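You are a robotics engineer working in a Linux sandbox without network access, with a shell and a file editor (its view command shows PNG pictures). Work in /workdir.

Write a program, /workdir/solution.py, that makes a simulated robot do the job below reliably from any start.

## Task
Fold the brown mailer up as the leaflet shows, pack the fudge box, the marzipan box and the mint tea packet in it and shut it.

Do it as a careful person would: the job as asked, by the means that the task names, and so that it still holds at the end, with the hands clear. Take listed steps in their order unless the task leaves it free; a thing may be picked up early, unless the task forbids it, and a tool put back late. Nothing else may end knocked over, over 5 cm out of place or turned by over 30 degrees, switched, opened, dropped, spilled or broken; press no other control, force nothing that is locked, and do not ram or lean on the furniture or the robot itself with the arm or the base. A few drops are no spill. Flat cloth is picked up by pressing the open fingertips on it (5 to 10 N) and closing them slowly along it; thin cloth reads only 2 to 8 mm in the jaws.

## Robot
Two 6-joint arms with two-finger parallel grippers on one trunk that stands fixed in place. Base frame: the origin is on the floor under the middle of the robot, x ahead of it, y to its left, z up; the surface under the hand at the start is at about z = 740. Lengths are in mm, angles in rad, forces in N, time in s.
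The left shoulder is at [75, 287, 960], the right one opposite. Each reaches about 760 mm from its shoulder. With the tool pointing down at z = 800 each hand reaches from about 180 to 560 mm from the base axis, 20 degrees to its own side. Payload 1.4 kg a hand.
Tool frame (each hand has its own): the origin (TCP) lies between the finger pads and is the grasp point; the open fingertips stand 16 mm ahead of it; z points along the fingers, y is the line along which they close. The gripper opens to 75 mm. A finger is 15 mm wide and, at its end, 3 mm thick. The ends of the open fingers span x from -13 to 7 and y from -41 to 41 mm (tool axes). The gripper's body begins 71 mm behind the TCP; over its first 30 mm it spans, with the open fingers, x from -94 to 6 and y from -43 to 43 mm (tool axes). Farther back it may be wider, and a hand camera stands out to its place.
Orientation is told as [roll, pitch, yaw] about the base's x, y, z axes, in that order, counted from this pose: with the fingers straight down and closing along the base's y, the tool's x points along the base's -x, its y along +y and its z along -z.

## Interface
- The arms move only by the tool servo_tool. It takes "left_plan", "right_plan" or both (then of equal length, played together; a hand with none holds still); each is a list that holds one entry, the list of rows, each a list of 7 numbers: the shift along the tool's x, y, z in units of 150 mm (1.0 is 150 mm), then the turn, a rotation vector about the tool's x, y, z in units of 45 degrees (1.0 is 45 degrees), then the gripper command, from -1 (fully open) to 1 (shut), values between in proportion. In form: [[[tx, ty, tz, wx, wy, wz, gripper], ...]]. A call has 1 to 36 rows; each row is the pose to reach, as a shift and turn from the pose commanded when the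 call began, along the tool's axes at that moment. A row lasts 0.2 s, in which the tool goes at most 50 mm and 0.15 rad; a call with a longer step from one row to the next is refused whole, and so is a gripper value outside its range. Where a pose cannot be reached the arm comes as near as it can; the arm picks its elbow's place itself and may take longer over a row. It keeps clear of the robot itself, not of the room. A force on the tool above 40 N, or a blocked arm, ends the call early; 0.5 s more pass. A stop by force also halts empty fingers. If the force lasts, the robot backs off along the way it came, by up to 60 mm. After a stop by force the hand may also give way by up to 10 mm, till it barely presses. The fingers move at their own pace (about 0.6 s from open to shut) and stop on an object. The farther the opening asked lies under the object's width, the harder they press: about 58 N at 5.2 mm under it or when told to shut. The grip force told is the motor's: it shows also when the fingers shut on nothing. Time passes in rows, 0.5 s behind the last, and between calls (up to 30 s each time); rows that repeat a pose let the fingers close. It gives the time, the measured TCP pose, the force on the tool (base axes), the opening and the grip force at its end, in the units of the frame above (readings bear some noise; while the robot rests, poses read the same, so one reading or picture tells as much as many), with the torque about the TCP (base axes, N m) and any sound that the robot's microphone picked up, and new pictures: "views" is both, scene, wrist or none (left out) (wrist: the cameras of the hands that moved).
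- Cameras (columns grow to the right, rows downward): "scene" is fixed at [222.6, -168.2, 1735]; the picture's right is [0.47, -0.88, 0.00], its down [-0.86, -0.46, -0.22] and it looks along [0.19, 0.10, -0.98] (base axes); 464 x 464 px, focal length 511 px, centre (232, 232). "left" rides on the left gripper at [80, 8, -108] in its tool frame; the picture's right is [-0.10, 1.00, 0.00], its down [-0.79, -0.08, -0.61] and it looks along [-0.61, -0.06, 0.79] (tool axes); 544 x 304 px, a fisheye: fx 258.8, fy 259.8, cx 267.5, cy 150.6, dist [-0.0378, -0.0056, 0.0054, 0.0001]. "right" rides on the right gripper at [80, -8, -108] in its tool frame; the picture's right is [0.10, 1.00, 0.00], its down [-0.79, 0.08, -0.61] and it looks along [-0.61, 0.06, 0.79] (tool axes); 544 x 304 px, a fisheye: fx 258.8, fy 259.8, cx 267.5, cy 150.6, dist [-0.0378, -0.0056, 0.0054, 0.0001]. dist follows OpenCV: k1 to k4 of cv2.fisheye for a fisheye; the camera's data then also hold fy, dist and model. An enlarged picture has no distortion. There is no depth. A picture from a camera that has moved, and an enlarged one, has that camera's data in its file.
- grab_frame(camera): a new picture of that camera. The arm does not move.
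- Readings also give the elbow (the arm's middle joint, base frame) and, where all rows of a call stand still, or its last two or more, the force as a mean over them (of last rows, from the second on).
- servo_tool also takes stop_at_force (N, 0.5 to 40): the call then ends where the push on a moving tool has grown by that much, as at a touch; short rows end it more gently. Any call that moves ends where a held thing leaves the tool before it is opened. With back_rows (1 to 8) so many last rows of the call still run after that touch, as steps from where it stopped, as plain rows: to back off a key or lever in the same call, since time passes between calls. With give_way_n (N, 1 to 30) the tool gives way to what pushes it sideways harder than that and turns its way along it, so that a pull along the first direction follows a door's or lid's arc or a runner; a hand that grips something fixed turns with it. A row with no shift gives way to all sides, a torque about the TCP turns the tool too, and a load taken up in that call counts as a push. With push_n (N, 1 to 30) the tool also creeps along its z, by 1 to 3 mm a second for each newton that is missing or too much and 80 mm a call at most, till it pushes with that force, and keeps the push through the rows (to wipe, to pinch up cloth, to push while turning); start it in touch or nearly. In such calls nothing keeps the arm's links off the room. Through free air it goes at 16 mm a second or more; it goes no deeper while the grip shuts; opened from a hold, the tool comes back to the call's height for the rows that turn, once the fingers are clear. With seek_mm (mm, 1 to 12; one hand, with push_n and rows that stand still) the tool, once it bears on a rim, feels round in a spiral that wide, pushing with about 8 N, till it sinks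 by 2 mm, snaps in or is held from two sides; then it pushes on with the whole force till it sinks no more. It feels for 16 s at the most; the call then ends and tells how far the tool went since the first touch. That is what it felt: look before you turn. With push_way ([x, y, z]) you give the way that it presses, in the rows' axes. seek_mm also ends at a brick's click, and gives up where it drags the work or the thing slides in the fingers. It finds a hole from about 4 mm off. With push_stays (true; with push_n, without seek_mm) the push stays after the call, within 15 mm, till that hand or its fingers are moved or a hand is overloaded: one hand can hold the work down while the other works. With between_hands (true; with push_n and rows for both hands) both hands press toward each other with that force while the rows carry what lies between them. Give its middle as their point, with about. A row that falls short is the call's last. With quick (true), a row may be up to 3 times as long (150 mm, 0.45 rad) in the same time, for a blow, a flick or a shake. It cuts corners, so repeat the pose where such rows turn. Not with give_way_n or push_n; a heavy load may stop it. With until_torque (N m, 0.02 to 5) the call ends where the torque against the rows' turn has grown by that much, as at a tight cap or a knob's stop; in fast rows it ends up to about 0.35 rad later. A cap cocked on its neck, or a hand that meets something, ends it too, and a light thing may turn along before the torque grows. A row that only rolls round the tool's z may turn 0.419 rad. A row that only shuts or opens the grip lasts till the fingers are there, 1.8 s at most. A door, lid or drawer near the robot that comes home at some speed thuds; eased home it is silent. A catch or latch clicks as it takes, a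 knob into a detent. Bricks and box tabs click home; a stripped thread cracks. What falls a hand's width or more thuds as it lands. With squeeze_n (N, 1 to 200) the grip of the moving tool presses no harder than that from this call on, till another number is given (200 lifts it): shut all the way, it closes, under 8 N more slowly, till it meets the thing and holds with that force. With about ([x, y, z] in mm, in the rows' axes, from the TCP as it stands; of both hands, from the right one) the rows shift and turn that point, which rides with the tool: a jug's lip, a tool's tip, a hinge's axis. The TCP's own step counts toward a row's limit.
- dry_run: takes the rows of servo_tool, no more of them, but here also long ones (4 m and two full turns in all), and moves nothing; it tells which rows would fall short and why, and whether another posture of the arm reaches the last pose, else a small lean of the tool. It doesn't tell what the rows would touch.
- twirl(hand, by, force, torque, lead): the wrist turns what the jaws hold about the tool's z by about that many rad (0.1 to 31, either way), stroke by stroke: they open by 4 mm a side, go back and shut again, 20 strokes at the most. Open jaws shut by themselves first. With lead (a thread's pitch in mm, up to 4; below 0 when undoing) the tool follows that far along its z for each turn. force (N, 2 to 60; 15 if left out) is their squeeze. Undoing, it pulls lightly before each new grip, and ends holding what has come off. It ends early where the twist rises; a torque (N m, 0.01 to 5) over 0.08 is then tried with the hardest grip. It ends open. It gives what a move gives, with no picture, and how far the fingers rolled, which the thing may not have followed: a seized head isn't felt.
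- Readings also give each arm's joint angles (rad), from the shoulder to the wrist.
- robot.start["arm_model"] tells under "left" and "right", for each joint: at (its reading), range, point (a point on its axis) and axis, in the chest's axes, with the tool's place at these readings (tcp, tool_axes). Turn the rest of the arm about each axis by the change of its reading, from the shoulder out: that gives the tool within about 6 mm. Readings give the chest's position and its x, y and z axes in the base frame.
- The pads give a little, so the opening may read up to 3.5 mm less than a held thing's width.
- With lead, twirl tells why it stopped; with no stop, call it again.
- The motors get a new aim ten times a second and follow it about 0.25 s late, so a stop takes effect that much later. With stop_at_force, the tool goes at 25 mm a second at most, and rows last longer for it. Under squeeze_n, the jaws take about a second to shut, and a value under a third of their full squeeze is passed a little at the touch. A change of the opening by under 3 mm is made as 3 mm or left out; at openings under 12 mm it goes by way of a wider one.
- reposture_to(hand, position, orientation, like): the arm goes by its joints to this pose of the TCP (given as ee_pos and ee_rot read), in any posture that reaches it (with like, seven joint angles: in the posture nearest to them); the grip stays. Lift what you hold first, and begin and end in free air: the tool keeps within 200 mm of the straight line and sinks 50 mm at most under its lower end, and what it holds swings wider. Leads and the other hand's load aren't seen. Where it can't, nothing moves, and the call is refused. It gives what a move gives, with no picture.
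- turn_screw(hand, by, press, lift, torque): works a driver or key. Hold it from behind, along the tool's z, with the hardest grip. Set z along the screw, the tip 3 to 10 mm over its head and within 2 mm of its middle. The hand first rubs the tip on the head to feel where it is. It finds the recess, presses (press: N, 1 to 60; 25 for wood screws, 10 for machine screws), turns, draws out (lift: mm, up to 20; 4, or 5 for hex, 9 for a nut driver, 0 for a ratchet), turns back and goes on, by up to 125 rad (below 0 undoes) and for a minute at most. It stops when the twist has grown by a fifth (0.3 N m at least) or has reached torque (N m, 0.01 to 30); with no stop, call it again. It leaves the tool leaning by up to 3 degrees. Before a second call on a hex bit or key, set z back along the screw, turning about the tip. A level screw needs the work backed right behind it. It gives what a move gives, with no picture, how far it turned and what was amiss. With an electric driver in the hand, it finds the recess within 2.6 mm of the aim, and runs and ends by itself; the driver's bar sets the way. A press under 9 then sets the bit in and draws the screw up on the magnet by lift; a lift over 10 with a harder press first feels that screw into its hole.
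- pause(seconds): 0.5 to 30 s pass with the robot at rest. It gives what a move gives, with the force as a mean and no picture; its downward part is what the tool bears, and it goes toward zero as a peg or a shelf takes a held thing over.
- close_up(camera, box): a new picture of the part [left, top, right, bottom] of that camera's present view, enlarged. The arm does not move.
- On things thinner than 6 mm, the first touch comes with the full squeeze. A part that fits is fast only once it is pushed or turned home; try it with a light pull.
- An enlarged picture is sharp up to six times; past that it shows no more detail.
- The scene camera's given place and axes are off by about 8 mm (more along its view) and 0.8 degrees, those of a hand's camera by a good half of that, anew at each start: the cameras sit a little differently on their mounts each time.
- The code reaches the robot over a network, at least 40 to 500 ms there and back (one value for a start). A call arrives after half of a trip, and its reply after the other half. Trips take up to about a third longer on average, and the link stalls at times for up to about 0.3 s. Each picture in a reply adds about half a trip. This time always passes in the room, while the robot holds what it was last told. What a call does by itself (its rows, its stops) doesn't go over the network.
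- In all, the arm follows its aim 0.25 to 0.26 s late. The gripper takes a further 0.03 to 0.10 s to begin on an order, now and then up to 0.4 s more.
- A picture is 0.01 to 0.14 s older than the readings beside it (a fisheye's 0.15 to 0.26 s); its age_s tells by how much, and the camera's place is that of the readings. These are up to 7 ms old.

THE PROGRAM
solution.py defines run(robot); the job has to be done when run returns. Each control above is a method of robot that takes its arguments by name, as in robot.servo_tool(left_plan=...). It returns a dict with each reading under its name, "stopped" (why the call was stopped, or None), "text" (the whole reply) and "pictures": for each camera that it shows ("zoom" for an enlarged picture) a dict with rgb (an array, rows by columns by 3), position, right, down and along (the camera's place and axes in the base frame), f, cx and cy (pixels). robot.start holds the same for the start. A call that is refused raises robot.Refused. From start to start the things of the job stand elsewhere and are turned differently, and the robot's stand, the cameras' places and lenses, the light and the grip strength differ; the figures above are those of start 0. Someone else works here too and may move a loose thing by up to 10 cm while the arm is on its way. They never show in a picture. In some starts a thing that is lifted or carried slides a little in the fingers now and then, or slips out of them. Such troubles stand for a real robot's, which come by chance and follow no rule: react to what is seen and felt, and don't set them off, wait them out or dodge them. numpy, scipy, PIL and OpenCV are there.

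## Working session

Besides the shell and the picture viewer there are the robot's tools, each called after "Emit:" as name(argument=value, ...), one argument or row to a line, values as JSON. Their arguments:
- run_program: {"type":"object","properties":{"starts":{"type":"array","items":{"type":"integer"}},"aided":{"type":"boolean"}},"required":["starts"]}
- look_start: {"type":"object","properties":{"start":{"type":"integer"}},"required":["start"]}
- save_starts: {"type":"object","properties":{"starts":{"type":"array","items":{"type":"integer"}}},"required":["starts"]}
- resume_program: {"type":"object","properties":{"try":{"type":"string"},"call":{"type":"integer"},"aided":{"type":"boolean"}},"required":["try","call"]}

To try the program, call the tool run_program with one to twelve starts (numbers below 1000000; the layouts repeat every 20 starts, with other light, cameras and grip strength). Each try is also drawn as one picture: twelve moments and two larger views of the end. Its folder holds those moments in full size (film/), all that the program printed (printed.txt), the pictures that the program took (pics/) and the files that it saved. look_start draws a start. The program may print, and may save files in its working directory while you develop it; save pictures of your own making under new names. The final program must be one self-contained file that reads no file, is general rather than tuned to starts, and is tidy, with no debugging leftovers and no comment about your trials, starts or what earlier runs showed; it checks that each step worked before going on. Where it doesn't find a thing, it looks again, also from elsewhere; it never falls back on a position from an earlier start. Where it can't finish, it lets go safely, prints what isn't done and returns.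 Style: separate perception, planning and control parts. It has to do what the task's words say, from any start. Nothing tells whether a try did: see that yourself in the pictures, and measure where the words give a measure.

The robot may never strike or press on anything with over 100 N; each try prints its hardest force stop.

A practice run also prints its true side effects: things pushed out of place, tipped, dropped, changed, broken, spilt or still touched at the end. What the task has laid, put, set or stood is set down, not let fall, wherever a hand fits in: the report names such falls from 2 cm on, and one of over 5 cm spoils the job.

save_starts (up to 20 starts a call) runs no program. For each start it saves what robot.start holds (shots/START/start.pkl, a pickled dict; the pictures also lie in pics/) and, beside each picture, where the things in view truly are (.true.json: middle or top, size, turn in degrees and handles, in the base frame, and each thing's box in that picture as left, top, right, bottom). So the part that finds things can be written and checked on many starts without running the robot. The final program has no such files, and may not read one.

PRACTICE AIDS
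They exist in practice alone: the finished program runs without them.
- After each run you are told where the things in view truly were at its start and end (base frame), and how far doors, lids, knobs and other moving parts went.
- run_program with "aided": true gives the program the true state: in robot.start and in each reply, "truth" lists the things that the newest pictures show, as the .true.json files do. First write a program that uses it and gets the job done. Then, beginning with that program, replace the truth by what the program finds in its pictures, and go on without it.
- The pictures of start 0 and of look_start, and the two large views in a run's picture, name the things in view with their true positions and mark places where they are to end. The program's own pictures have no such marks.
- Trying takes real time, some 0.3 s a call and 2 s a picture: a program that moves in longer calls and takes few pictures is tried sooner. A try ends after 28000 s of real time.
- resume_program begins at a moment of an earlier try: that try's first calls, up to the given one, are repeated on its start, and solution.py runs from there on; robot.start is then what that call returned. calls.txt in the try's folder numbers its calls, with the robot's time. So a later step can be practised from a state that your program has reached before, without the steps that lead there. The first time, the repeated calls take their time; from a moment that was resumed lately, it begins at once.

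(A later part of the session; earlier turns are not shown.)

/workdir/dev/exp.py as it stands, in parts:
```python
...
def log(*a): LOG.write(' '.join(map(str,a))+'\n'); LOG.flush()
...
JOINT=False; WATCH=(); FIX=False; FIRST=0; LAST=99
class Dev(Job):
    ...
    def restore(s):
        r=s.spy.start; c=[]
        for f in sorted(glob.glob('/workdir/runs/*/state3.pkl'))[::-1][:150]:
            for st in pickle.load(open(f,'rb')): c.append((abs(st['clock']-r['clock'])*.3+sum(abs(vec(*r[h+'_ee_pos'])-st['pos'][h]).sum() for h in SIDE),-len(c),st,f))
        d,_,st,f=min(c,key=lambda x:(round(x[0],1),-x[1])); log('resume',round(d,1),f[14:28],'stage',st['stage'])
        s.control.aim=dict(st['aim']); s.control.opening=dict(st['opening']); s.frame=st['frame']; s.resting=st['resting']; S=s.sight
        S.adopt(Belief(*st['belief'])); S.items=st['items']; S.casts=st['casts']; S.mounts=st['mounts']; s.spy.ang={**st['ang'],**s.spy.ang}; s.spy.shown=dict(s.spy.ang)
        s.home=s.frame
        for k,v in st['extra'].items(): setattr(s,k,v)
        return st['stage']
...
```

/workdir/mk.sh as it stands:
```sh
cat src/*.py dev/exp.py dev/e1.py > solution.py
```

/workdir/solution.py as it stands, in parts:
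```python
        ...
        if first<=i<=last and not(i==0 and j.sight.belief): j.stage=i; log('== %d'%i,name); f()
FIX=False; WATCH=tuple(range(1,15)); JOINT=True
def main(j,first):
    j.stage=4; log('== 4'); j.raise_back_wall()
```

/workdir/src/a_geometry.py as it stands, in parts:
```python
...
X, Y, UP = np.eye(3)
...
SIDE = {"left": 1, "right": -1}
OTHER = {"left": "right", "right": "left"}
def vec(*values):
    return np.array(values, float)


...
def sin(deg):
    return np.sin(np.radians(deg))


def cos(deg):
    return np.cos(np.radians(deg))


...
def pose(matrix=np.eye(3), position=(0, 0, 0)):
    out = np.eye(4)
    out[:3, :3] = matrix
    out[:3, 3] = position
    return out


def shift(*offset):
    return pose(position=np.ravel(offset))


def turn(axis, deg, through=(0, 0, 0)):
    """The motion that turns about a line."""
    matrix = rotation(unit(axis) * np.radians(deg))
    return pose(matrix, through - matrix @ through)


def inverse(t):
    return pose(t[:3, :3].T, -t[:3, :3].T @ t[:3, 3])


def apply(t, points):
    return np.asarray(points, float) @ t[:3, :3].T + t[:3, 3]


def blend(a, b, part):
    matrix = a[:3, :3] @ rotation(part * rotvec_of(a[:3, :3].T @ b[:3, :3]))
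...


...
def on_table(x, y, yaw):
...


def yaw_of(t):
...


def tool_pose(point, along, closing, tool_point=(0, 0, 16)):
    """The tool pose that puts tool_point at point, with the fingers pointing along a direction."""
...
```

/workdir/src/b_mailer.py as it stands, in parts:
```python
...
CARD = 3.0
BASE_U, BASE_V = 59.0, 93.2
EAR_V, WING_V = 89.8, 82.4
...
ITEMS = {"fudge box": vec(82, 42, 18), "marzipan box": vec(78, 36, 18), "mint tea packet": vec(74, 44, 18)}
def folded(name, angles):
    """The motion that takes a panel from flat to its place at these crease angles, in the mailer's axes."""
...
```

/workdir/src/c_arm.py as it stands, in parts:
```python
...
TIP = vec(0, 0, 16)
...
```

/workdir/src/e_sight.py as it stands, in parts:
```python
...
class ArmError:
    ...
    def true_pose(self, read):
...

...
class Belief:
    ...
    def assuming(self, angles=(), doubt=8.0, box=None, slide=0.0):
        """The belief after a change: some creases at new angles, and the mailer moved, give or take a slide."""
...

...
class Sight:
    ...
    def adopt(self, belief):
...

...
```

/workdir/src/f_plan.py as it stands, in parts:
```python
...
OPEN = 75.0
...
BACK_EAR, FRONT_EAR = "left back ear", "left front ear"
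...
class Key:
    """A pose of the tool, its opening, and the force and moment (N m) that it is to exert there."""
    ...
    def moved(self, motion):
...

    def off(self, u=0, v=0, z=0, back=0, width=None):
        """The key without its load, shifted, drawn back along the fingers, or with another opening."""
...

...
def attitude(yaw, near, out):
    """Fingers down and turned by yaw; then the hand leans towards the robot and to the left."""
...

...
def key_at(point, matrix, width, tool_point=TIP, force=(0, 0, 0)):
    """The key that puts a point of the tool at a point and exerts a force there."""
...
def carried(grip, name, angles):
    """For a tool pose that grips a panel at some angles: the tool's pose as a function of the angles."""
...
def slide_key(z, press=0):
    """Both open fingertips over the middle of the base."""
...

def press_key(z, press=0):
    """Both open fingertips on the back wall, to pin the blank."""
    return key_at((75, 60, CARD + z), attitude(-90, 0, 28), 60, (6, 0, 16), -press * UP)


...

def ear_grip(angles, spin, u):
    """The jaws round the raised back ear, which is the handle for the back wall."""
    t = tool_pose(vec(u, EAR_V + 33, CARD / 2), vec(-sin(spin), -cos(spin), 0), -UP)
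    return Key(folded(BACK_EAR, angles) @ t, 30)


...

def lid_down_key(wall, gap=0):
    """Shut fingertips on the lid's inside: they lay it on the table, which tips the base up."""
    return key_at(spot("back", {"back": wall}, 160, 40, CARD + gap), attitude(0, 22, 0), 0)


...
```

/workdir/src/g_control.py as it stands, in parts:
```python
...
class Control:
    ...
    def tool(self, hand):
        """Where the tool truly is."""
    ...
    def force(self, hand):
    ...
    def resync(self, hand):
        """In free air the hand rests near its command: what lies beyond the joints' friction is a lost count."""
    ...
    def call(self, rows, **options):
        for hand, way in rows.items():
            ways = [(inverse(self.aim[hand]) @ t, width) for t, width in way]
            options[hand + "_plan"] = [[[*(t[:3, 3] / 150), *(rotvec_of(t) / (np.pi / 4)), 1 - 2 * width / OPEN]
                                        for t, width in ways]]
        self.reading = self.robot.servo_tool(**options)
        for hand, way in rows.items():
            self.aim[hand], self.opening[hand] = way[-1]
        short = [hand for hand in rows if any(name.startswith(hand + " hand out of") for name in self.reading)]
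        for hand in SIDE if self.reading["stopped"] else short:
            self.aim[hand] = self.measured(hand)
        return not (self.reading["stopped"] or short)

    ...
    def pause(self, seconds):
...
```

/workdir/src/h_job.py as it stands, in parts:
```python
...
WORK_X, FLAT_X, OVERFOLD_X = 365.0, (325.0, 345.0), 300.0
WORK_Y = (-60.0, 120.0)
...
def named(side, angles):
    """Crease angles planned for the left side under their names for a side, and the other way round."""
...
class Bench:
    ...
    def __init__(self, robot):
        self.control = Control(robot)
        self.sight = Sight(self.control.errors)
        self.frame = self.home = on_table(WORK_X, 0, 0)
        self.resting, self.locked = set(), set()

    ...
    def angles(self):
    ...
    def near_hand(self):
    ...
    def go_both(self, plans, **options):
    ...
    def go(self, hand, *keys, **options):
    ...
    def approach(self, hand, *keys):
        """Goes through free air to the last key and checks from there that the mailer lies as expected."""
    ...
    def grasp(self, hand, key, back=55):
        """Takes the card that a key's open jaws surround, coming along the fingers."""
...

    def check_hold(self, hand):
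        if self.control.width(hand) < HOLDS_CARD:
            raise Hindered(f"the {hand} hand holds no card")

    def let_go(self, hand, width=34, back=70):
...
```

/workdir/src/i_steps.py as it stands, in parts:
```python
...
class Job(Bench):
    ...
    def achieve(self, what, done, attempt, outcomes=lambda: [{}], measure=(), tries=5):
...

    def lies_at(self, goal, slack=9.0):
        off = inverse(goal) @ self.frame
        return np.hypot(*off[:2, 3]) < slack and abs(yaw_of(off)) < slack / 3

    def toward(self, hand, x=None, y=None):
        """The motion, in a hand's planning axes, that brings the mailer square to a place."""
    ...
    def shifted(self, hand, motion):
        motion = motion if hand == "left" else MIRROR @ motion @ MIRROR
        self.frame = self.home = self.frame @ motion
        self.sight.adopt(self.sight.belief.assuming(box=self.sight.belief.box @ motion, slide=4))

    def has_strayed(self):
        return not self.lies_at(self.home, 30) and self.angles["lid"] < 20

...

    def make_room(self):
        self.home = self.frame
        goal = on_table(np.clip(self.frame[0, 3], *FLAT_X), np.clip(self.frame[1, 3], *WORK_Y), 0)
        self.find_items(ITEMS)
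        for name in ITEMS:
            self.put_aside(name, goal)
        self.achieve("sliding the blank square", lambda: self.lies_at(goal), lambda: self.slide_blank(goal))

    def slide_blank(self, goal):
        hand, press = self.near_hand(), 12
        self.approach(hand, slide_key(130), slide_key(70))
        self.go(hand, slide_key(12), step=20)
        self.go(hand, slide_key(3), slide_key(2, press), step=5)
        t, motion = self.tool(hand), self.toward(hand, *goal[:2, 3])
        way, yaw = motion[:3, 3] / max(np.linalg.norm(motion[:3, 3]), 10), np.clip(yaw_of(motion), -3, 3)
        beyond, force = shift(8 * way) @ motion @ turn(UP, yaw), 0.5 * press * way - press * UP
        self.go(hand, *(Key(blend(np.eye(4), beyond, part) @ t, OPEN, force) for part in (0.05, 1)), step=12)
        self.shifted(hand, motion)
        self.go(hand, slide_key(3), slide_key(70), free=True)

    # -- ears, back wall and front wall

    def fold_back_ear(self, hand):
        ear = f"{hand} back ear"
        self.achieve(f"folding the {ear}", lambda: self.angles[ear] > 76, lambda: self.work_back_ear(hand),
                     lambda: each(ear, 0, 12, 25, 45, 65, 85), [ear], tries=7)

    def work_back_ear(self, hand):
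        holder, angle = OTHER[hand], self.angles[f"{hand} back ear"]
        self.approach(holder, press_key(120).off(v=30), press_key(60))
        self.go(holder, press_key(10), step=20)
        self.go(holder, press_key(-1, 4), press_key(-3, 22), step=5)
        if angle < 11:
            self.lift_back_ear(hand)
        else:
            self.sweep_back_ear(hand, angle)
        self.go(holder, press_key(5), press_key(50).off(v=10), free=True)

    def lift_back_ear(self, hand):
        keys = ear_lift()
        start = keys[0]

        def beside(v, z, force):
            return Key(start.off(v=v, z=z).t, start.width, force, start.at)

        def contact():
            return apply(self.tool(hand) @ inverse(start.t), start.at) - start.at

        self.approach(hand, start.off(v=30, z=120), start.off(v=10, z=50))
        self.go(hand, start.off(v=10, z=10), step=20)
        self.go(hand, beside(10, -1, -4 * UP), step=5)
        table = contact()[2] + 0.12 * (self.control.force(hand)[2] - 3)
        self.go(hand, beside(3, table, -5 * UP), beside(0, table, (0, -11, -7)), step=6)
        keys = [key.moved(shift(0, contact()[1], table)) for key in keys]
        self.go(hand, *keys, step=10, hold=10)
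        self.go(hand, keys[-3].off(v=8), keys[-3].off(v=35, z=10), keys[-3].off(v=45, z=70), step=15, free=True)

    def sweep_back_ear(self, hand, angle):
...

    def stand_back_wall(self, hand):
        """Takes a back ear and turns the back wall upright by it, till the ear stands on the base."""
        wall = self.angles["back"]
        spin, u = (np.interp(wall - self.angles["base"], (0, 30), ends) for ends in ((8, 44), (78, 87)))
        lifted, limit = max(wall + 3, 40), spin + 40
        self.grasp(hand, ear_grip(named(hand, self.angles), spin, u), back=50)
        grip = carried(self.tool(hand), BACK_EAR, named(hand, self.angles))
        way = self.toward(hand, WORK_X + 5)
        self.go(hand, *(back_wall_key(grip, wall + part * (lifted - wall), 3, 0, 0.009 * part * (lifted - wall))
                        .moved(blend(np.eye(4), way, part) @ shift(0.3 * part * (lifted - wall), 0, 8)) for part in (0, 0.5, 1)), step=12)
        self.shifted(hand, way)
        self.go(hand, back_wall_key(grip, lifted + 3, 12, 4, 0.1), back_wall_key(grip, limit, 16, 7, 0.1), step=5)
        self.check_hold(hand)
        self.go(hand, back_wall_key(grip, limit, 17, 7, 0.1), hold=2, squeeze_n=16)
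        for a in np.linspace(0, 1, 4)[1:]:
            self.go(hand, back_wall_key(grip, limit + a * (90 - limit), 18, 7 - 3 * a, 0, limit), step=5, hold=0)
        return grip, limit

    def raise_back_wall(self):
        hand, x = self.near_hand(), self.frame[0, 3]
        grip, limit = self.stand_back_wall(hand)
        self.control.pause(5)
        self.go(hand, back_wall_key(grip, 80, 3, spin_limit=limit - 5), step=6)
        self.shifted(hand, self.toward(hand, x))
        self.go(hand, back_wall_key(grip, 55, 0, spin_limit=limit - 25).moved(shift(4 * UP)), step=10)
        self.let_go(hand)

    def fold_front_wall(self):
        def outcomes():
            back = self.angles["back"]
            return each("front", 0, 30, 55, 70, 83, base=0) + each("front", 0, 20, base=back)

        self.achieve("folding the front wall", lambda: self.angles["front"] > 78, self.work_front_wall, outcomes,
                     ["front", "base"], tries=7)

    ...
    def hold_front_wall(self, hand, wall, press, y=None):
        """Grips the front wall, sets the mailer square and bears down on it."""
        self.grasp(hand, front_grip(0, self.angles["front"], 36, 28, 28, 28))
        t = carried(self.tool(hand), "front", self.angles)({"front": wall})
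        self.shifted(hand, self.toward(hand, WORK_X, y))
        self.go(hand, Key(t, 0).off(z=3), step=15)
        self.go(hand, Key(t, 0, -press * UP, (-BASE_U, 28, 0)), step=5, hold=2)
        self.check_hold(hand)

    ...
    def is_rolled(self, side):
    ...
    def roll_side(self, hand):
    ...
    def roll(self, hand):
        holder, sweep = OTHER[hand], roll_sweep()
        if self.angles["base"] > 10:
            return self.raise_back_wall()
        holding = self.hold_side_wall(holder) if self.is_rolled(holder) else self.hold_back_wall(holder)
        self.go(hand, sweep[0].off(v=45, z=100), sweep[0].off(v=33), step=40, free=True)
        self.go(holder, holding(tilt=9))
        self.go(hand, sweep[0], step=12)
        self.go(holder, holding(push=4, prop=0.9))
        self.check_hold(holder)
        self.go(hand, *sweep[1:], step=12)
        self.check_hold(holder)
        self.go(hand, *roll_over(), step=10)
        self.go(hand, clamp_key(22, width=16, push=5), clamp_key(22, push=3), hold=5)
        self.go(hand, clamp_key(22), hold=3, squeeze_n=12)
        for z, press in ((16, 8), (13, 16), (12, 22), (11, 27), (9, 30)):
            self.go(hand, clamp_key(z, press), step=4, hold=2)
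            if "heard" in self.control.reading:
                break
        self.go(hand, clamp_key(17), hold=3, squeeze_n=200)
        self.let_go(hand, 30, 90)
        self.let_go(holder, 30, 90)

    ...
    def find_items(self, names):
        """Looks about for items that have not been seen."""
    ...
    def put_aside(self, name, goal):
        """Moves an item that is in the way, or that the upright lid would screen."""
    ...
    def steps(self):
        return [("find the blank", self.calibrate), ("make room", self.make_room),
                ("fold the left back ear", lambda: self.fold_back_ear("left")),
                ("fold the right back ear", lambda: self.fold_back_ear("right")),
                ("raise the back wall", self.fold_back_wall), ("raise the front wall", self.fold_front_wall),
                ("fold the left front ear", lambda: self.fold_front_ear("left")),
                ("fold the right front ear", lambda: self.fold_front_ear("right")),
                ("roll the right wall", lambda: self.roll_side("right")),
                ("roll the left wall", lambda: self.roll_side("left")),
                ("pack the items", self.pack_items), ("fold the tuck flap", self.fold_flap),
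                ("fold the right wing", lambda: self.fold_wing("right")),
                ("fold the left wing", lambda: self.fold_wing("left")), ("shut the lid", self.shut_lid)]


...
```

```bash
cd /workdir; python3 - <<'Q'
import re
p='src/f_plan.py'; s=open(p).read()
old=s[s.index('def ear_grip'):s.index('def lid_down_key')]
new='''EAR_PAD, EAR_SPIN = vec(-4, 0, 5), 43.0


def ear_grip(wall, spin, width=0, ear=89):
    """The jaws round the raised back ear, which is the handle for the back wall; spin leans them towards the wall."""
    t = tool_pose(vec(94, EAR_V + 40, CARD / 2), vec(-sin(spin), -cos(spin), 0), -UP, EAR_PAD)
    return Key(folded(BACK_EAR, {"back": wall, BACK_EAR: ear}) @ t, width)


def ear_stroke(start, end, spin):
    """The hand turns the back wall by the ear, a little above the table; the wrist trails, so it is led outwards."""
    return [ear_grip(wall, spin).off(u=0.25 * (wall - start), z=6) for wall in np.linspace(start, end, 4)]


def ear_regrip(t):
    """The jaws open, lean back about their pads and shut again."""
    return [Key(turn(Y, deg, apply(t, EAR_PAD)) @ t, width) for deg, width in
            ((0, 14), (0, 14), (22, 14), (EAR_SPIN + 5, 14), (EAR_SPIN, 14), (EAR_SPIN, 0))]


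def back_wall_key(grip, wall, press, pull):
    """The hand that holds the ear bears down on it and so stands the back wall up; at last the ear turns in the pads."""
    place = apply(grip({"back": wall, BACK_EAR: 89}), EAR_PAD)
    matrix = grip({"back": min(wall, 84), BACK_EAR: 89})[:3, :3]
    return Key(pose(matrix, place - matrix @ EAR_PAD), 0, (-pull, 0, -press), place, -0.1 * Y)


'''
open(p,'w').write(s.replace(old,new))
p='src/i_steps.py'; s=open(p).read()
old=s[s.index('    def stand_back_wall'):s.index('    def fold_front_wall')]
new='''    def take_back_ear(self, hand, spin):
        wall = self.angles["back"] - self.angles["base"]
        self.grasp(hand, ear_grip(wall, spin, 30, self.angles[f"{hand} back ear"]), back=50)

    def raise_back_wall(self):
        """Both hands turn the wall by its ears in two strokes, between which they take a new grip in turn."""
        wall = min(self.angles["back"] - self.angles["base"], EAR_SPIN)
        for hand in SIDE:
            self.take_back_ear(hand, wall)
        self.go_both({hand: ear_stroke(wall, EAR_SPIN, wall) for hand in SIDE}, step=10)
        for hand in SIDE:
            self.go(hand, *ear_regrip(self.tool(hand))[:-1])
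            self.go(hand, ear_regrip(self.tool(hand))[-1], hold=4)
            self.check_hold(hand)
        self.go_both({hand: ear_stroke(EAR_SPIN, 86, EAR_SPIN) for hand in SIDE}, step=10, hold=25)
        self.go_both({hand: ear_stroke(86, 46, EAR_SPIN)[1:] for hand in SIDE}, step=10)
        for hand in SIDE:
            self.let_go(hand)

'''
s=s.replace(old,new)
s=s.replace("""            self.go(hand, *ear_regrip(self.tool(hand))[:-1])
            self.go(hand, ear_regrip(self.tool(hand))[-1], hold=4)
""","""            keys = ear_regrip(ear_stroke(wall, EAR_SPIN, wall)[-1].t, EAR_SPIN - wall)
            self.go(hand, *keys[:-1])
            self.go(hand, keys[-1], hold=4)
""")
old=s[s.index('        grip, limit = self.stand_back_wall(hand)\n        self.go(hand, back_wall_key(grip, 90'):s.index('        self.check_hold(hand)\n        t = carried(self.tool(hand), BACK_EAR, {"back": 92.3')]
new='''        wall = self.angles["back"]
        self.take_back_ear(hand, EAR_SPIN)
        grip = carried(self.tool(hand), BACK_EAR, named(hand, self.angles))
        rows = [(wall + 3, 6, 1), (60, 11, 3), (72, 15, 4), (84, 19, 4), (90, 23, 2)]
        self.go(hand, *(back_wall_key(grip, *row) for row in rows if row[0] > wall), step=5, hold=4)
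'''
s=s.replace(old,new)
s=s.replace('if self.angles["base"] > 10:\n            return self.raise_back_wall()','if self.angles["back"] - self.angles["base"] < 30:\n            return self.raise_back_wall()')
open(p,'w').write(s)
p='src/f_plan.py'; s=open(p).read()
s=s.replace('def ear_regrip(t):','def ear_regrip(t, lean):').replace("((0, 14), (0, 14), (22, 14), (EAR_SPIN + 5, 14), (EAR_SPIN, 14), (EAR_SPIN, 0))","((0, 14), (0, 14), (lean / 2, 14), (lean + 5, 14), (lean, 14), (lean, 0))")
open(p,'w').write(s)
Q
sh mk.sh
```

```text
(no output)
```

Emit:
resume_program(
  try="097_start3",
  call=70,
  aided=true,
)

```text
start 3: the program ran to its end; ended at 215 s after 12 calls; force stops 1, the hardest at 49 N; side effects: gift box right back ear is still touched; gift box left back ear is still touched; picture: runs/101_start3/film.png
truly, at the start (base frame, mm): brown mailer middle [354.0, 169.0, 741.0], turned -89.0 degrees; fudge box middle [527.0, 356.0, 749.0], turned -118.0 degrees; brown mailer inside top [358.0, 169.0, 743.0], turned -89.0 degrees; marzipan box middle [283.0, -158.0, 749.0], turned 78.0 degrees; mint tea packet middle [540.0, -65.0, 749.0], turned 156.0 degrees; brown mailer left front ear middle [262.0, 283.0, 741.0], turned to -0.0 degrees (shut 90.0, open 0.0); brown mailer left outer wall middle [351.0, 294.0, 741.0], turned to -0.0 degrees (shut 90.0, open 0.0); brown mailer left wall top middle [350.0, 329.0, 741.0], turned to 0.0 degrees (shut 90.0, open 0.0); brown mailer right inner wall middle [359.0, -25.0, 741.0], turned to 0.0 degrees (shut 90.0, open 0.0); brown mailer right front ear middle [268.0, 50.0, 741.0], turned to -0.0 degrees (shut 90.0, open 0.0); brown mailer front wall middle [264.0, 167.0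, 741.0], turned to 0.0 degrees (shut 90.0, open 0.0); brown mailer right wall top middle [358.0, 9.0, 741.0], turned to 0.0 degrees (shut 90.0, open 0.0); brown mailer left inner wall middle [349.0, 363.0, 741.0], turned to 0.0 degrees (shut 90.0, open 0.0); brown mailer right outer wall middle [357.0, 44.0, 741.0], turned to -0.0 degrees (shut 90.0, open 0.0); brown mailer left back ear middle [440.0, 287.0, 741.0], turned to 0.0 degrees (shut 90.0, open 0.0); brown mailer back wall middle [445.0, 171.0, 741.0], turned to -0.0 degrees (shut 90.0, open 0.0)
truly, at the end (base frame, mm): brown mailer middle [323.0, 115.0, 742.0], turned -87.0 degrees; fudge box middle [528.0, 354.0, 749.0], turned -179.0 degrees; brown mailer inside top [327.0, 115.0, 744.0], turned -87.0 degrees; marzipan box middle [283.0, -158.0, 749.0], turned 78.0 degrees; mint tea packet middle [532.0, -91.0, 749.0], turned -180.0 degrees; brown mailer left back ear middle [374.0, 209.0, 781.0], turned to 87.3 degrees (shut 90.0, open 0.0); brown mailer right back ear middle [383.0, 29.0, 783.0], turned to 90.9 degrees (shut 90.0, open 0.0); brown mailer left outer wall middle [317.0, 240.0, 741.0], turned to 0.5 degrees (shut 90.0, open 0.0); brown mailer right outer wall middle [330.0, -10.0, 744.0], turned to 0.4 degrees (shut 90.0, open 0.0); brown mailer left wall top middle [315.0, 275.0, 742.0], turned to -0.0 degrees (shut 90.0, open 0.0); brown mailer left lid wing middle [447.0, 228.0, 840.0], turned to 0.1 degrees (shut 90.0, open 0.0); brown mailer right wall top middle [331.0, -44.0, 744.0], turned to -0.0 degrees (shut 90.0, open 0.0); brown mailer right lid wing middle [458.0, 17.0, 842.0], turned to 0.1 degrees (shut 90.0, open 0.0); brown mailer back wall middle [401.0, 119.0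, 768.0], turned to 54.5 degrees (shut 90.0, open 0.0); brown mailer left inner wall middle [314.0, 309.0, 742.0], turned to -0.0 degrees (shut 90.0, open 0.0); brown mailer right inner wall middle [333.0, -79.0, 745.0], turned to -0.0 degrees (shut 90.0, open 0.0)
truly, parts that move: brown mailer left front ear turns from 90 (shut) to 0 (open) degrees: -0 at the start, -0 to -0 on the way, 0 at the end; brown mailer left outer wall turns from 90 (shut) to 0 (open) degrees: -0 at the start, -0 to 0.5 on the way, 0.5 at the end; brown mailer left wall top turns from 90 (shut) to 0 (open) degrees: 0 at the start, 0 to 0 on the way, -0 at the end; brown mailer right inner wall turns from 90 (shut) to 0 (open) degrees: 0 at the start, 0 to 0 on the way, -0 at the end; brown mailer right front ear turns from 90 (shut) to 0 (open) degrees: -0 at the start, -0 to -0 on the way, 0 at the end; brown mailer front wall turns from 90 (shut) to 0 (open) degrees: 0 at the start, 0 to 0 on the way, 0 at the end; brown mailer right wall top turns from 90 (shut) to 0 (open) degrees: 0 at the start, 0 to 0 on the way, -0 at the end; brown mailer left inner wall turns from 90 (shut) to 0 (open) degrees: 0 at the start, 0 to 0 on the way, -0 at the end
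```

```bash
cd /workdir; ./lg "" 150 4-4 | grep -v want | head -40
```

```text
--- 101_start3
resume 0.6 097_start3/sta stage 3
== 4
71 L[89 89 80] F[-1 0 3] w39 M[347 121]1
 glance sh0.98/74 [-3 -1 0] d[0 1]0.3
72 L[89 89 31] F[-1 0 3] w30
73 L[90 89 30] F[-7 2 2] w2 M[347 120]1
74 R[89 -88 81] F[-3 -4 -1] w32
 glance sh0.97/76 [3 0 0] d[-2 3]-0.0
75 R[90 -88 32] F[-10 -7 1] w29
76 R[90 -89 31] F[-8 -7 2] w2 M[347 121]1
77 L[66 90 44] F[0 1 2] w2 R[68 -91 46] F[1 3 2] w2 M[344 121]2 t1 back=32
78 L[61 91 46] F[6 -2 -2] w14 M[345 122]2 t1
79 L[62 90 46] F[6 -1 0] w2
80 R[64 -89 47] F[-3 -2 -1] w14
81 R[63 -90 47] F[9 7 -1] w2 M[344 122]1 t1
82 L[23 88 41] F[-2 1 5] w2 R[30 -94 44] F[-4 -3 0] w2 row 8 (left hand): limit at 49 N (the readings are from afte Lbe=87 M[325 115]3 Rbe=91 back=55
!! File "solution.py", line 1329, in move
 raise Hindered(self.control.reading["stopped"] or "a pose is out of reach")
<run_path>.Hindered: stopped in row 8 (left hand): the force on the tool passed its limit at 49 N (the readings are from after the stop); the commande
END stage 4 cpu 0 calls 12 {'Lfe': 0, 'Lout': 0, 'Ltop': 0, 'Rin': 0, 'Rfe': 0, 'front': 0, 'Rtop': 0, 'Lin': 0, 'Rout': 0, 'Lbe': 87, 'back': 55, 'Rb
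```

```bash
cd /workdir; python3 - <<'Q'
import re
p='src/f_plan.py'; s=open(p).read()
old=s[s.index('EAR_PAD, EAR_SPIN'):s.index('def lid_down_key')]
new='''EAR_PAD = vec(-4, 0, 5)


def ear_grip(angles, u):
    """The jaws round the raised back ear, which is the handle for the back wall."""
    spin = min(angles["back"] - angles["base"], 44)
    t = tool_pose(vec(u, EAR_V + 42, CARD / 2), vec(-sin(spin), -cos(spin), 0), -UP, EAR_PAD)
    return Key(folded(BACK_EAR, angles) @ t, 30)


def back_wall_key(grip, wall, press, pull, limit):
    """The hand that holds the ear at an angle of the back wall; past a limit the ear turns in the pads."""
    place = apply(grip({"back": wall, BACK_EAR: 89}), EAR_PAD)
    matrix = grip({"back": min(wall, limit), BACK_EAR: 89})[:3, :3]
    return Key(pose(matrix, place - matrix @ EAR_PAD), 0, (-pull, 0, -press), place)


'''
s=s.replace(old,new)
s=s.replace('''def press_key(z, press=0):
    """Both open fingertips on the back wall, to pin the blank."""
    return key_at((75, 60, CARD + z), attitude(-90, 0, 28), 60, (6, 0, 16), -press * UP)''','''def press_key(place, z, press=0):
    """Both open fingertips on the blank, to pin it."""
    return key_at((*place, CARD + z), attitude(-90, 0, 28), 60, (6, 0, 16), -press * UP)''')
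open(p,'w').write(s)
p='src/i_steps.py'; s=open(p).read()
old=s[s.index('    def take_back_ear'):s.index('    def fold_front_wall')]
new='''    def take_back_ear(self, hand, u):
        self.grasp(hand, ear_grip(named(hand, self.angles), u), back=50)
        return carried(self.tool(hand), BACK_EAR, named(hand, self.angles))

    def raise_back_wall(self):
        """One hand pins the base while the other pulls the wall up by its ear."""
        holder, wall = self.near_hand(), self.angles["back"]
        hand, limit = OTHER[holder], min(wall, 44) + 30
        self.pin(holder, (0, 30))
        self.sight.adopt(self.sight.belief.assuming({"base": 0}, 1))
        grip = self.take_back_ear(hand, 83)
        rows = [row for row in ((15, 0, 4), (30, 4, 6), (33, 8, 8), (45, 12, 8), (60, 14, 6), (75, 14, 4), (84, 14, 3)) if row[0] > wall]
        self.go(hand, *(back_wall_key(grip, *row, limit) for row in rows if row[0] <= limit), step=6)
        self.check_hold(hand)
        for row in rows:
            if row[0] > limit:
                self.go(hand, back_wall_key(grip, *row, limit), step=5, hold=0, squeeze_n=30)
        self.control.pause(5)
        self.go(hand, back_wall_key(grip, 70, 3, 0, limit), back_wall_key(grip, 52, 0, 0, limit - 15), step=8)
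        self.let_go(hand)
        self.unpin(holder, (0, 30))

'''
s=s.replace(old,new)
old=s[s.index('    def work_back_ear'):s.index('    def lift_back_ear')]
new='''    def pin(self, hand, place):
        self.approach(hand, press_key(place, 120).off(v=30), press_key(place, 60))
        self.go(hand, press_key(place, 10), step=20)
        self.go(hand, press_key(place, -1, 4), press_key(place, -3, 22), step=5)

    def unpin(self, hand, place):
        self.go(hand, press_key(place, 5), press_key(place, 50).off(v=10), free=True)

    def work_back_ear(self, hand):
        angle = self.angles[f"{hand} back ear"]
        self.pin(OTHER[hand], (75, 60))
        if angle < 11:
            self.lift_back_ear(hand)
        else:
            self.sweep_back_ear(hand, angle)
        self.unpin(OTHER[hand], (75, 60))

'''
s=s.replace(old,new)
old=s[s.index('        wall = self.angles["back"]\n        self.take_back_ear(hand, EAR_SPIN)'):s.index('        self.check_hold(hand)\n        t = carried(self.tool(hand), BACK_EAR, {"back": 92.3')]
new='''        wall = self.angles["back"]
        grip = self.take_back_ear(hand, 94)
        rows = [(wall + 3, 6, 1), (60, 11, 3), (72, 15, 4), (84, 19, 4), (90, 23, 2)]
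        self.go(hand, *(back_wall_key(grip, *row, min(wall, 44) + 40) for row in rows if row[0] > wall), step=5, hold=4)
'''
s=s.replace(old,new)
s=s.replace('''                ("roll the right wall", lambda: self.roll_side("right")),
                ("roll the left wall", lambda: self.roll_side("left")),''','''                ("roll the first side wall", lambda: self.roll_side(self.near_hand())),
                ("roll the second side wall", lambda: self.roll_side("right" if self.is_rolled("left") else "left")),''')
open(p,'w').write(s)
Q
sh mk.sh
```

```text
(no output)
```

Emit:
resume_program(
  try="097_start3",
  call=70,
  aided=true,
)

```text
start 3: the program ran to its end; ended at 197 s after 3 calls; force stops 1, the hardest at 40 N; side effects: gift box is still touched; picture: runs/102_start3/film.png
truly, at the start (base frame, mm): brown mailer middle [354.0, 169.0, 741.0], turned -89.0 degrees; fudge box middle [527.0, 356.0, 749.0], turned -118.0 degrees; brown mailer inside top [358.0, 169.0, 743.0], turned -89.0 degrees; marzipan box middle [283.0, -158.0, 749.0], turned 78.0 degrees; mint tea packet middle [540.0, -65.0, 749.0], turned 156.0 degrees; brown mailer left front ear middle [262.0, 283.0, 741.0], turned to -0.0 degrees (shut 90.0, open 0.0); brown mailer left outer wall middle [351.0, 294.0, 741.0], turned to -0.0 degrees (shut 90.0, open 0.0); brown mailer left wall top middle [350.0, 329.0, 741.0], turned to 0.0 degrees (shut 90.0, open 0.0); brown mailer right inner wall middle [359.0, -25.0, 741.0], turned to 0.0 degrees (shut 90.0, open 0.0); brown mailer right front ear middle [268.0, 50.0, 741.0], turned to -0.0 degrees (shut 90.0, open 0.0); brown mailer front wall middle [264.0, 167.0, 741.0], turned to 0.0 degrees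 (shut 90.0, open 0.0); brown mailer right wall top middle [358.0, 9.0, 741.0], turned to 0.0 degrees (shut 90.0, open 0.0); brown mailer left inner wall middle [349.0, 363.0, 741.0], turned to 0.0 degrees (shut 90.0, open 0.0); brown mailer right outer wall middle [357.0, 44.0, 741.0], turned to -0.0 degrees (shut 90.0, open 0.0); brown mailer left back ear middle [440.0, 287.0, 741.0], turned to 0.0 degrees (shut 90.0, open 0.0); brown mailer back wall middle [445.0, 171.0, 741.0], turned to -0.0 degrees (shut 90.0, open 0.0)
truly, at the end (base frame, mm): brown mailer middle [347.0, 121.0, 741.0], turned -89.0 degrees; fudge box middle [528.0, 354.0, 749.0], turned -179.0 degrees; brown mailer inside top [351.0, 121.0, 743.0], turned -89.0 degrees; marzipan box middle [283.0, -158.0, 749.0], turned 78.0 degrees; mint tea packet middle [532.0, -91.0, 749.0], turned -180.0 degrees; brown mailer front wall middle [257.0, 119.0, 742.0], turned to 0.1 degrees (shut 90.0, open 0.0); brown mailer left outer wall middle [344.0, 246.0, 742.0], turned to 0.0 degrees (shut 90.0, open 0.0); brown mailer back wall middle [437.0, 123.0, 741.0], turned to -0.0 degrees (shut 90.0, open 0.0); brown mailer left back ear middle [434.0, 213.0, 768.0], turned to 89.9 degrees (shut 90.0, open 0.0); brown mailer left front ear middle [255.0, 236.0, 742.0], turned to 0.0 degrees (shut 90.0, open 0.0); brown mailer left wall top middle [344.0, 281.0, 742.0], turned to -0.0 degrees (shut 90.0, open 0.0); brown mailer right back ear middle [438.0, 33.0, 768.0], turned to 89.2 degrees (shut 90.0, open 0.0); brown mailer right outer wall middle [349.0, -4.0, 742.0], turned to 0.1 degrees (shut 90.0, open 0.0); brown mailer left inner wall middle [343.0, 315.0, 742.0], turned to -0.0 degrees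 (shut 90.0, open 0.0); brown mailer right front ear middle [260.0, 3.0, 742.0], turned to 0.0 degrees (shut 90.0, open 0.0); brown mailer lid middle [526.0, 125.0, 742.0], turned to 0.0 degrees (shut 90.0, open 0.0)
truly, parts that move: brown mailer left front ear turns from 90 (shut) to 0 (open) degrees: -0 at the start, -0 to -0 on the way, 0 at the end; brown mailer left outer wall turns from 90 (shut) to 0 (open) degrees: -0 at the start, -0 to -0 on the way, 0 at the end; brown mailer left wall top turns from 90 (shut) to 0 (open) degrees: 0 at the start, 0 to 0 on the way, -0 at the end; brown mailer right inner wall turns from 90 (shut) to 0 (open) degrees: 0 at the start, 0 to 0 on the way, -0 at the end; brown mailer right front ear turns from 90 (shut) to 0 (open) degrees: -0 at the start, -0 to -0 on the way, 0 at the end; brown mailer front wall turns from 90 (shut) to 0 (open) degrees: 0 at the start, 0 to 0.1 on the way, 0.1 at the end; brown mailer right wall top turns from 90 (shut) to 0 (open) degrees: 0 at the start, 0 to 0 on the way, -0 at the end; brown mailer left inner wall turns from 90 (shut) to 0 (open) degrees: 0 at the start, 0 to 0 on the way, -0 at the end
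```

```bash
cd /workdir; ./lg "" 150 4-4 | head -50
```

```text
--- 102_start3
resume 0.6 097_start3/sta stage 3
== 4
71 L[0 24 66] F[0 1 4] w60 M[347 121]1
 want [0 25 66] room 0.60 lean 1/1
 glance sh0.98/60 [0 1 0] d[-2 0]-0.0
72 L[-1 24 15] F[-1 1 3] w60
 want [0 25 16] room 0.57 lean 0/0
73 L[-5 25 8] F[3 0 5] w60 row 9 (left hand): limit at 40 N (the readings are from afte
 want [0 25 3] room 0.53 lean -0/0
!! File "solution.py", line 1319, in move
 raise Hindered(self.control.reading["stopped"] or "a pose is out of reach")
<run_path>.Hindered: stopped in row 9 (left hand): the force on the tool passed its limit at 40 N (the readings are from after the stop); the commande
END stage 4 cpu 0 calls 3 {'Lfe': 0, 'Lout': 0, 'Ltop': 0, 'Rin': 0, 'Rfe': 0, 'front': 0, 'Rtop': 0, 'Lin': 0, 'Rout': 0, 'Lbe': 90, 'back': 0, 'Rbe'
```

```bash
cd /workdir; cat > dev/e1.py <<'Q'
FIX=False; WATCH=(); JOINT=False
def main(j,first):
    j.stage=4; log('== 4'); h='left'; P=(0,30); c=j.control
    def way(h): return list(c.aim[h][:3,:3].T@-UP)
    for z0,N in ((3,18),(6,18),(3,24)):
        j.approach(h, press_key(P, 60)); j.go(h, press_key(P, 10), step=20)
        j.go(h, press_key(P, 2, 3), press_key(P, z0, 20), step=5)
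        j.go(h, press_key(P, z0, 20), hold=5, push_n=N, push_way=way(h))
        c.pause(1); log(c.force(h))
        j.go(h, press_key(P, z0, 20), hold=5, push_n=N, push_way=way(h))
        j.go(h,press_key(P,8),press_key(P,40)); log('aim',apply(inverse(j.frame)@c.errors[h].true_pose(c.aim[h]),TIP)); c.resync(h)
    j.go(h,slide_key(60),free=True)
    for z0,N in ((3,12),(6,12)):
        j.go(h, slide_key(12), step=20)
        j.go(h, slide_key(z0+3),hold=8, push_n=N, push_way=way(h))
        log(c.reading['text'][:600])
        j.go(h, slide_key(z0+3),hold=8, push_n=N, push_way=way(h))
        j.go(h,slide_key(50)); c.resync(h)
Q
sh mk.sh
```

```text
(no output)
```

Emit:
resume_program(
  try="097_start3",
  call=70,
  aided=true,
)

```text
start 3: the program ran to its end; ended at 242 s after 30 calls; force stops 0; side effects: none; picture: runs/103_start3/film.png
truly, at the start (base frame, mm): brown mailer middle [354.0, 169.0, 741.0], turned -89.0 degrees; fudge box middle [527.0, 356.0, 749.0], turned -118.0 degrees; brown mailer inside top [358.0, 169.0, 743.0], turned -89.0 degrees; marzipan box middle [283.0, -158.0, 749.0], turned 78.0 degrees; mint tea packet middle [540.0, -65.0, 749.0], turned 156.0 degrees; brown mailer left front ear middle [262.0, 283.0, 741.0], turned to -0.0 degrees (shut 90.0, open 0.0); brown mailer left outer wall middle [351.0, 294.0, 741.0], turned to -0.0 degrees (shut 90.0, open 0.0); brown mailer left wall top middle [350.0, 329.0, 741.0], turned to 0.0 degrees (shut 90.0, open 0.0); brown mailer right inner wall middle [359.0, -25.0, 741.0], turned to 0.0 degrees (shut 90.0, open 0.0); brown mailer right front ear middle [268.0, 50.0, 741.0], turned to -0.0 degrees (shut 90.0, open 0.0); brown mailer front wall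 middle [264.0, 167.0, 741.0], turned to 0.0 degrees (shut 90.0, open 0.0); brown mailer right wall top middle [358.0, 9.0, 741.0], turned to 0.0 degrees (shut 90.0, open 0.0); brown mailer left inner wall middle [349.0, 363.0, 741.0], turned to 0.0 degrees (shut 90.0, open 0.0); brown mailer right outer wall middle [357.0, 44.0, 741.0], turned to -0.0 degrees (shut 90.0, open 0.0); brown mailer left back ear middle [440.0, 287.0, 741.0], turned to 0.0 degrees (shut 90.0, open 0.0); brown mailer back wall middle [445.0, 171.0, 741.0], turned to -0.0 degrees (shut 90.0, open 0.0)
truly, at the end (base frame, mm): brown mailer middle [347.0, 121.0, 741.0], turned -89.0 degrees; fudge box middle [528.0, 354.0, 749.0], turned -179.0 degrees; brown mailer inside top [351.0, 121.0, 743.0], turned -89.0 degrees; marzipan box middle [283.0, -158.0, 749.0], turned 78.0 degrees; mint tea packet middle [532.0, -91.0, 749.0], turned -180.0 degrees; brown mailer front wall middle [257.0, 119.0, 742.0], turned to 0.1 degrees (shut 90.0, open 0.0); brown mailer back wall middle [437.0, 123.0, 741.0], turned to -0.0 degrees (shut 90.0, open 0.0); brown mailer right back ear middle [438.0, 33.0, 768.0], turned to 89.2 degrees (shut 90.0, open 0.0); brown mailer right outer wall middle [349.0, -4.0, 742.0], turned to 0.1 degrees (shut 90.0, open 0.0); brown mailer left back ear middle [434.0, 213.0, 768.0], turned to 89.9 degrees (shut 90.0, open 0.0); brown mailer left outer wall middle [344.0, 246.0, 742.0], turned to 0.0 degrees (shut 90.0, open 0.0); brown mailer right front ear middle [260.0, 3.0, 742.0], turned to 0.0 degrees (shut 90.0, open 0.0); brown mailer left front ear middle [255.0, 236.0, 742.0], turned to 0.0 degrees (shut 90.0, open 0.0); brown mailer right wall top middle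 [350.0, -39.0, 742.0], turned to -0.0 degrees (shut 90.0, open 0.0); brown mailer left wall top middle [344.0, 281.0, 742.0], turned to -0.0 degrees (shut 90.0, open 0.0); brown mailer lid middle [526.0, 125.0, 742.0], turned to 0.0 degrees (shut 90.0, open 0.0)
truly, parts that move: brown mailer left front ear turns from 90 (shut) to 0 (open) degrees: -0 at the start, -0 to -0 on the way, 0 at the end; brown mailer left outer wall turns from 90 (shut) to 0 (open) degrees: -0 at the start, -0 to -0 on the way, 0 at the end; brown mailer left wall top turns from 90 (shut) to 0 (open) degrees: 0 at the start, 0 to 0 on the way, -0 at the end; brown mailer right inner wall turns from 90 (shut) to 0 (open) degrees: 0 at the start, 0 to 0 on the way, -0 at the end; brown mailer right front ear turns from 90 (shut) to 0 (open) degrees: -0 at the start, -0 to -0 on the way, 0 at the end; brown mailer front wall turns from 90 (shut) to 0 (open) degrees: 0 at the start, 0 to 0.1 on the way, 0.1 at the end; brown mailer right wall top turns from 90 (shut) to 0 (open) degrees: 0 at the start, 0 to 0 on the way, -0 at the end; brown mailer left inner wall turns from 90 (shut) to 0 (open) degrees: 0 at the start, 0 to 0 on the way, -0 at the end
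```

```bash
cd /workdir; ./lg "" 250 4-4 | grep -v glance | head -70
```

```text
--- 103_start3
resume 0.6 097_start3/sta stage 3
== 4
71 L[-1 26 66] F[-2 1 3] w60 M[347 121]1
72 L[-1 26 15] F[0 1 3] w60
73 L[-4 29 6] F[-1 2 26] w60
74 L[-4 28 7] F[2 1 19] w60
75
[1.9 1 18.5]
76 L[-3 29 7] F[1 0 20] w60
77 L[1 25 45] F[1 0 -3] w60
aim [0 24.7 45.8]
78 L[0 25 65] F[-1 1 -4] w60
79 L[-2 26 17] F[-1 1 3] w60
80 L[-5 29 7] F[1 1 10] w60
81 L[-5 29 7] F[1 0 19] w60
82
[0.3 1.2 17.6]
83 L[-5 29 7] F[0 0 17] w60
84 L[0 25 42] F[1 0 -3] w60
aim [0 24.7 45.8]
85 L[0 25 62] F[0 0 -4] w60
86 L[-1 26 15] F[0 1 4] w60
87 L[-5 28 6] F[1 2 24] w60
88 L[-6 28 6] F[-1 2 25] w60
89
[0.8 2.2 25.1]
90 L[-6 28 6] F[1 3 24] w60
91 L[0 24 42] F[0 0 -4] w60
aim [0 24.7 45.8]
92 L[0 -2 59] F[-5 3 0] w75
93 L[-2 -2 12] F[0 0 2] w75
94 L[-3 0 5] F[4 -2 14] w75
clock: 231.8
left_ee_pos: [339.2, 121.2, 758.7]
left_ee_rot: [-0.009, 0.037, -0.026]
left_wrist_force: [4.5, -2.1, 13.6]
left_mean force: [1.97, -1.04, 15.86]
left_wrist_torque: [0.43, -0.03, -0.13]
left_width: 74.8
left_finger_force: 0.0
left_joint angles: [0.497, 0.688, 0.0, 1.847, 0.637, 1.546, 0.471]
left_elbow: [225.0, 210.1, 1163.8]
right_ee_pos: [310.5, -91.2, 931.0]
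right_ee_rot: [0.269, -0.023, 0.142]
right_wrist_force: [0.3, 0.2, -0.5]
right_mean force: [0.41, 0.2, -0.12]
right_wrist_torque: [0.06, -0.03, -0.04]
right_width: 75.0
right_finger_force: 0.2
right_joint angles: [0.522, 0.
95 L[-3 0 5] F[4 -2 15] w75
96 L[-2 -1 41] F[1 -1 -2] w75
97 L[-2 -1 12] F[-1 0 3] w75
98 L[-3 0 5] F[4 -3 13] w75
clock: 238.9
left_ee_pos: [339.4, 121.1, 758.4]
left_ee_rot: [-0.007, 0.036, -0.026]
left_wrist_force: [4.2, -2.5, 13.4]
left_mean force: [0.72, 0.0, 14.68]
left_wrist_torque: [0.29, 0.01, -0.09]
left_width: 74.8
left_finger_force: 0.1
left_joint angles: [0.497, 0.689, 0.0, 1.843, 0.639, 1.546, 0.471]
left_elbow: [225.0, 209.9, 1164.0]
right_ee_pos: [310.5, -91.3, 931.0]
right_ee_rot: [0.269, -0.023, 0.143]
right_wrist_force: [0.0, 0.2, -0.9]
right_mean force: [0.3, 0.41, -0.31]
right_wrist_torque: [0.03, 0.0, -0.06]
```

```bash
cd /workdir; ./lg 097_start1 130 1-1 | head -36;  ./lg 097_start7 130 1-2 | head -42
```

```text
--- 097_start1
== 1 make room
fetch fudg [-1 7] 2 at [515 253] yaw -23 merit 1.16 pitch 18 to [530 245]
7 L[162 195 87] F[0 -1 2] w75
8 L[170 191 4] F[1 1 3] w68
9 L[170 191 3] F[-3 0 2] w41
10 L[170 191 27] F[0 -1 -5] w41
11 L[181 173 32] F[-6 4 1] w41
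12 L[178 175 5] F[0 1 3] w41
13 L[184 173 89] F[0 1 -3] w75
14 L[-37 216 174] F[4 -1 1] w75 R[-40 -209 174] F[-4 1 -1] w75
S@14 n2 sh0.98 d[-1 5]0.1
fetch mint [0 9] 1 at [530 -146] yaw -45 merit 1.15 pitch 18 to [530 -175]
15 R[91 -189 86] F[1 0 2] w75
16 R[101 -195 6] F[-1 -1 3] w70
17 R[100 -195 5] F[-3 0 2] w44
18 R[101 -196 29] F[-1 1 -3] w44
19 R[83 -236 30] F[4 1 -3] w44
20 R[85 -236 7] F[0 0 2] w44
21 R[88 -237 90] F[0 0 -3] w74
22 L[-42 211 173] F[3 0 2] w75 R[-39 -213 171] F[7 1 1] w74
S@22 n2 sh0.97 d[-2 6]0.1
23 L[-5 -3 69] F[-5 3 1] w75
 glance sh0.98/64 [0 2 0] d[-2 4]0.5
24 L[-3 0 11] F[1 -2 0] w75
25 L[-2 0 2] F[-3 4 17] w74
26 L[-39 11 2] F[7 -4 19] w74 M[353 30]7
27 L[-1 -1 65] F[0 0 -3] w75
28 L[-39 210 173] F[5 0 0] w75 R[-42 -213 174] F[5 0 1] w74
S@28 n2 sh0.98 d[-2 6]0.8
29 L[-3 1 73] F[0 0 3] w75
 glance sh0.98/64 [-1 2 0] d[-1 4]1.3
30 L[0 0 11] F[0 0 2] w75
31 L[-1 0 2] F[0 1 21] w74
32 L[-12 3 1] F[3 -2 23] w74
33 L[2 0 63] F[0 0 -3] w75
--- 097_start7
== 1 make room
7 L[64 256 173] F[-9 0 -4] w75 R[62 -258 174] F[-5 0 -1] w75
8 L[-40 215 171] F[3 0 -1] w75 R[-39 -213 171] F[5 0 0] w75
9 R[-1 0 72] F[-1 -1 3] w75
 glance sh0.98/61 [0 -2 0] d[0 7]-0.3
10 R[-1 0 12] F[-1 0 4] w75
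11 R[-3 0 4] F[2 -1 23] w75
12 R[-38 12 7] F[5 3 7] w75 row 8 (right hand): limit at 40 N (the readings are from aft M[348 -65]-3
!! sliding the blank square: stopped in row 8 (right hand): the force on the tool passed its limit at 40 N (the readings are from
13 R[-41 8 72] F[0 0 -4] w75
14 L[-39 212 175] F[0 0 0] w75 R[-38 -212 174] F[3 0 -1] w75
S@14 n2 sh0.98 d[-1 6]0.7
== 2 fold the left back ear
15 R[-3 -1 73] F[0 0 2] w75
 glance sh0.98/61 [-1 -2 0] d[0 8]0.1
16 R[-3 -1 11] F[0 -1 3] w75
17 R[-5 -1 4] F[-1 -5 25] w75
18 R[21 -21 4] F[-9 1 20] w75 M[367 -80]0
19 R[-2 1 61] F[1 -1 -2] w75
20 L[-42 211 173] F[5 -1 0] w75 R[-38 -214 175] F[6 0 1] w75
S@20 n2 sh0.98 Lbe=2~2.5 d[-1 6]0.2
21 R[73 -55 68] F[1 0 2] w60
 glance sh0.97/72 [0 -1 0] d[-1 7]0.0
22 R[73 -54 16] F[-1 -2 3] w60
23 R[65 -58 0] F[-3 -2 29] w60
24 L[94 136 57] F[0 0 3] w40
 glance sh0.98/62 [-1 2 0] d[1 5]0.2
25 L[94 135 14] F[-3 2 2] w40
26 L[94 137 4] F[-3 2 12] w40
27 L[92 129 5] F[7 10 16] w41
28 L[91 115 48] F[5 5 1] w40 Lbe=38
29 L[94 166 109] F[1 0 -3] w40 Lbe=16
30 R[73 -65 51] F[0 1 -3] w60
31 L[-39 208 174] F[6 -2 0] w75 R[-38 -207 174] F[6 0 0] w75
S@31 n2 sh0.97 Lbe=17~2.3 d[-1 6]0.0
32 R[74 -56 68] F[1 -1 2] w60
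 glance sh0.96/73 [-1 -1 0] d[0 7]-0.0
33 R[73 -56 15] F[0 0 5] w60
34 R[64 -59 -1] F[-3 -4 30] w60
35 L[96 144 59] F[0 0 2] w40
 glance sh0.98/65 [-1 1 0] d[0 6]-0.3
```

```bash
cd /workdir; python3 - <<'Q'
import re
p='src/g_control.py'; s=open(p).read()
s=s.replace('''                                        for t, width in ways]]
''','''                                        for t, width in ways]]
            if "push_n" in options:
                options["push_way"] = list(self.aim[hand][:3, :3].T @ -UP)
''')
open(p,'w').write(s)
p='src/h_job.py'; s=open(p).read()
s=s.replace('''    def check_hold(''','''    def bear_down(self, hand, key):
        """Nears a pressing key from just above it and then feels for its force."""
        eased = key.moved(shift(3 * UP))
        self.go(hand, eased, step=5)
        self.go(hand, eased, hold=4, push_n=-key.force[2])

    def check_hold(''')
s=s.replace("self.frame = self.home = on_table(WORK_X, 0, 0)","self.frame, self.home = on_table(WORK_X, 0, 0), None")
open(p,'w').write(s)
p='src/i_steps.py'; s=open(p).read()
s=s.replace('''        self.go(hand, press_key(place, 10), step=20)
        self.go(hand, press_key(place, -1, 4), press_key(place, -3, 22), step=5)
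''','''        self.go(hand, press_key(place, 10), press_key(place, 1, 3), step=12)
        self.bear_down(hand, press_key(place, 0, 22))
''')
s=s.replace('''        self.go(hand, Key(t, 0, -press * UP, (-BASE_U, 28, 0)), step=5, hold=2)
''','''        self.bear_down(hand, Key(t, 0, -press * UP, (-BASE_U, 28, 0)))
''')
old=s[s.index('    def make_room'):s.index('    # -- ears, back wall')]
new='''    def make_room(self):
        goal = on_table(np.clip(self.frame[0, 3], *FLAT_X), np.clip(self.frame[1, 3], *WORK_Y), 0)
        self.find_items(ITEMS)
        for name in ITEMS:
            self.put_aside(name, goal)
        self.achieve("sliding the blank square", lambda: self.lies_at(goal), lambda: self.slide_blank(goal))
        self.home = goal

    def slide_blank(self, goal):
        hand, press = self.near_hand(), 8
        self.approach(hand, slide_key(130), slide_key(70))
        self.go(hand, slide_key(12), step=20)
        self.bear_down(hand, slide_key(CARD, press))
        t, motion = self.tool(hand), self.toward(hand, *goal[:2, 3])
        way, yaw = motion[:3, 3] / max(np.linalg.norm(motion[:3, 3]), 10), np.clip(yaw_of(motion), -4, 4)
        beyond, force = shift(8 * way + 3 * UP) @ motion @ turn(UP, yaw), 0.5 * press * way - press * UP
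        self.go(hand, *(Key(blend(shift(3 * UP), beyond, part) @ t, OPEN, force) for part in (0.05, 1)), step=10, push_n=press)
        self.shifted(hand, motion)
        self.go(hand, slide_key(10), slide_key(70), free=True)

'''
s=s.replace(old,new)
s=s.replace("def lies_at(self, goal, slack=9.0):","def lies_at(self, goal, slack=12.0):")
s=s.replace('''        self.frame = self.home = self.frame @ motion
''','''        self.frame = self.frame @ motion
        self.home = None if self.home is None else self.frame
''')
s=s.replace('return not self.lies_at(self.home, 30) and self.angles["lid"] < 20','return self.home is not None and not self.lies_at(self.home, 36) and self.angles["lid"] < 20')
open(p,'w').write(s)
p='dev/exp.py'; s=open(p).read()
s=s.replace("        s.home=s.frame\n","")
open(p,'w').write(s)
open('dev/e1.py','w').write('''FIX=False; WATCH=tuple(range(1,15)); JOINT=True
def main(j,first):
    j.stage=4; log('== 4'); j.raise_back_wall()
''')
Q
sh mk.sh
```

```text
(no output)
```

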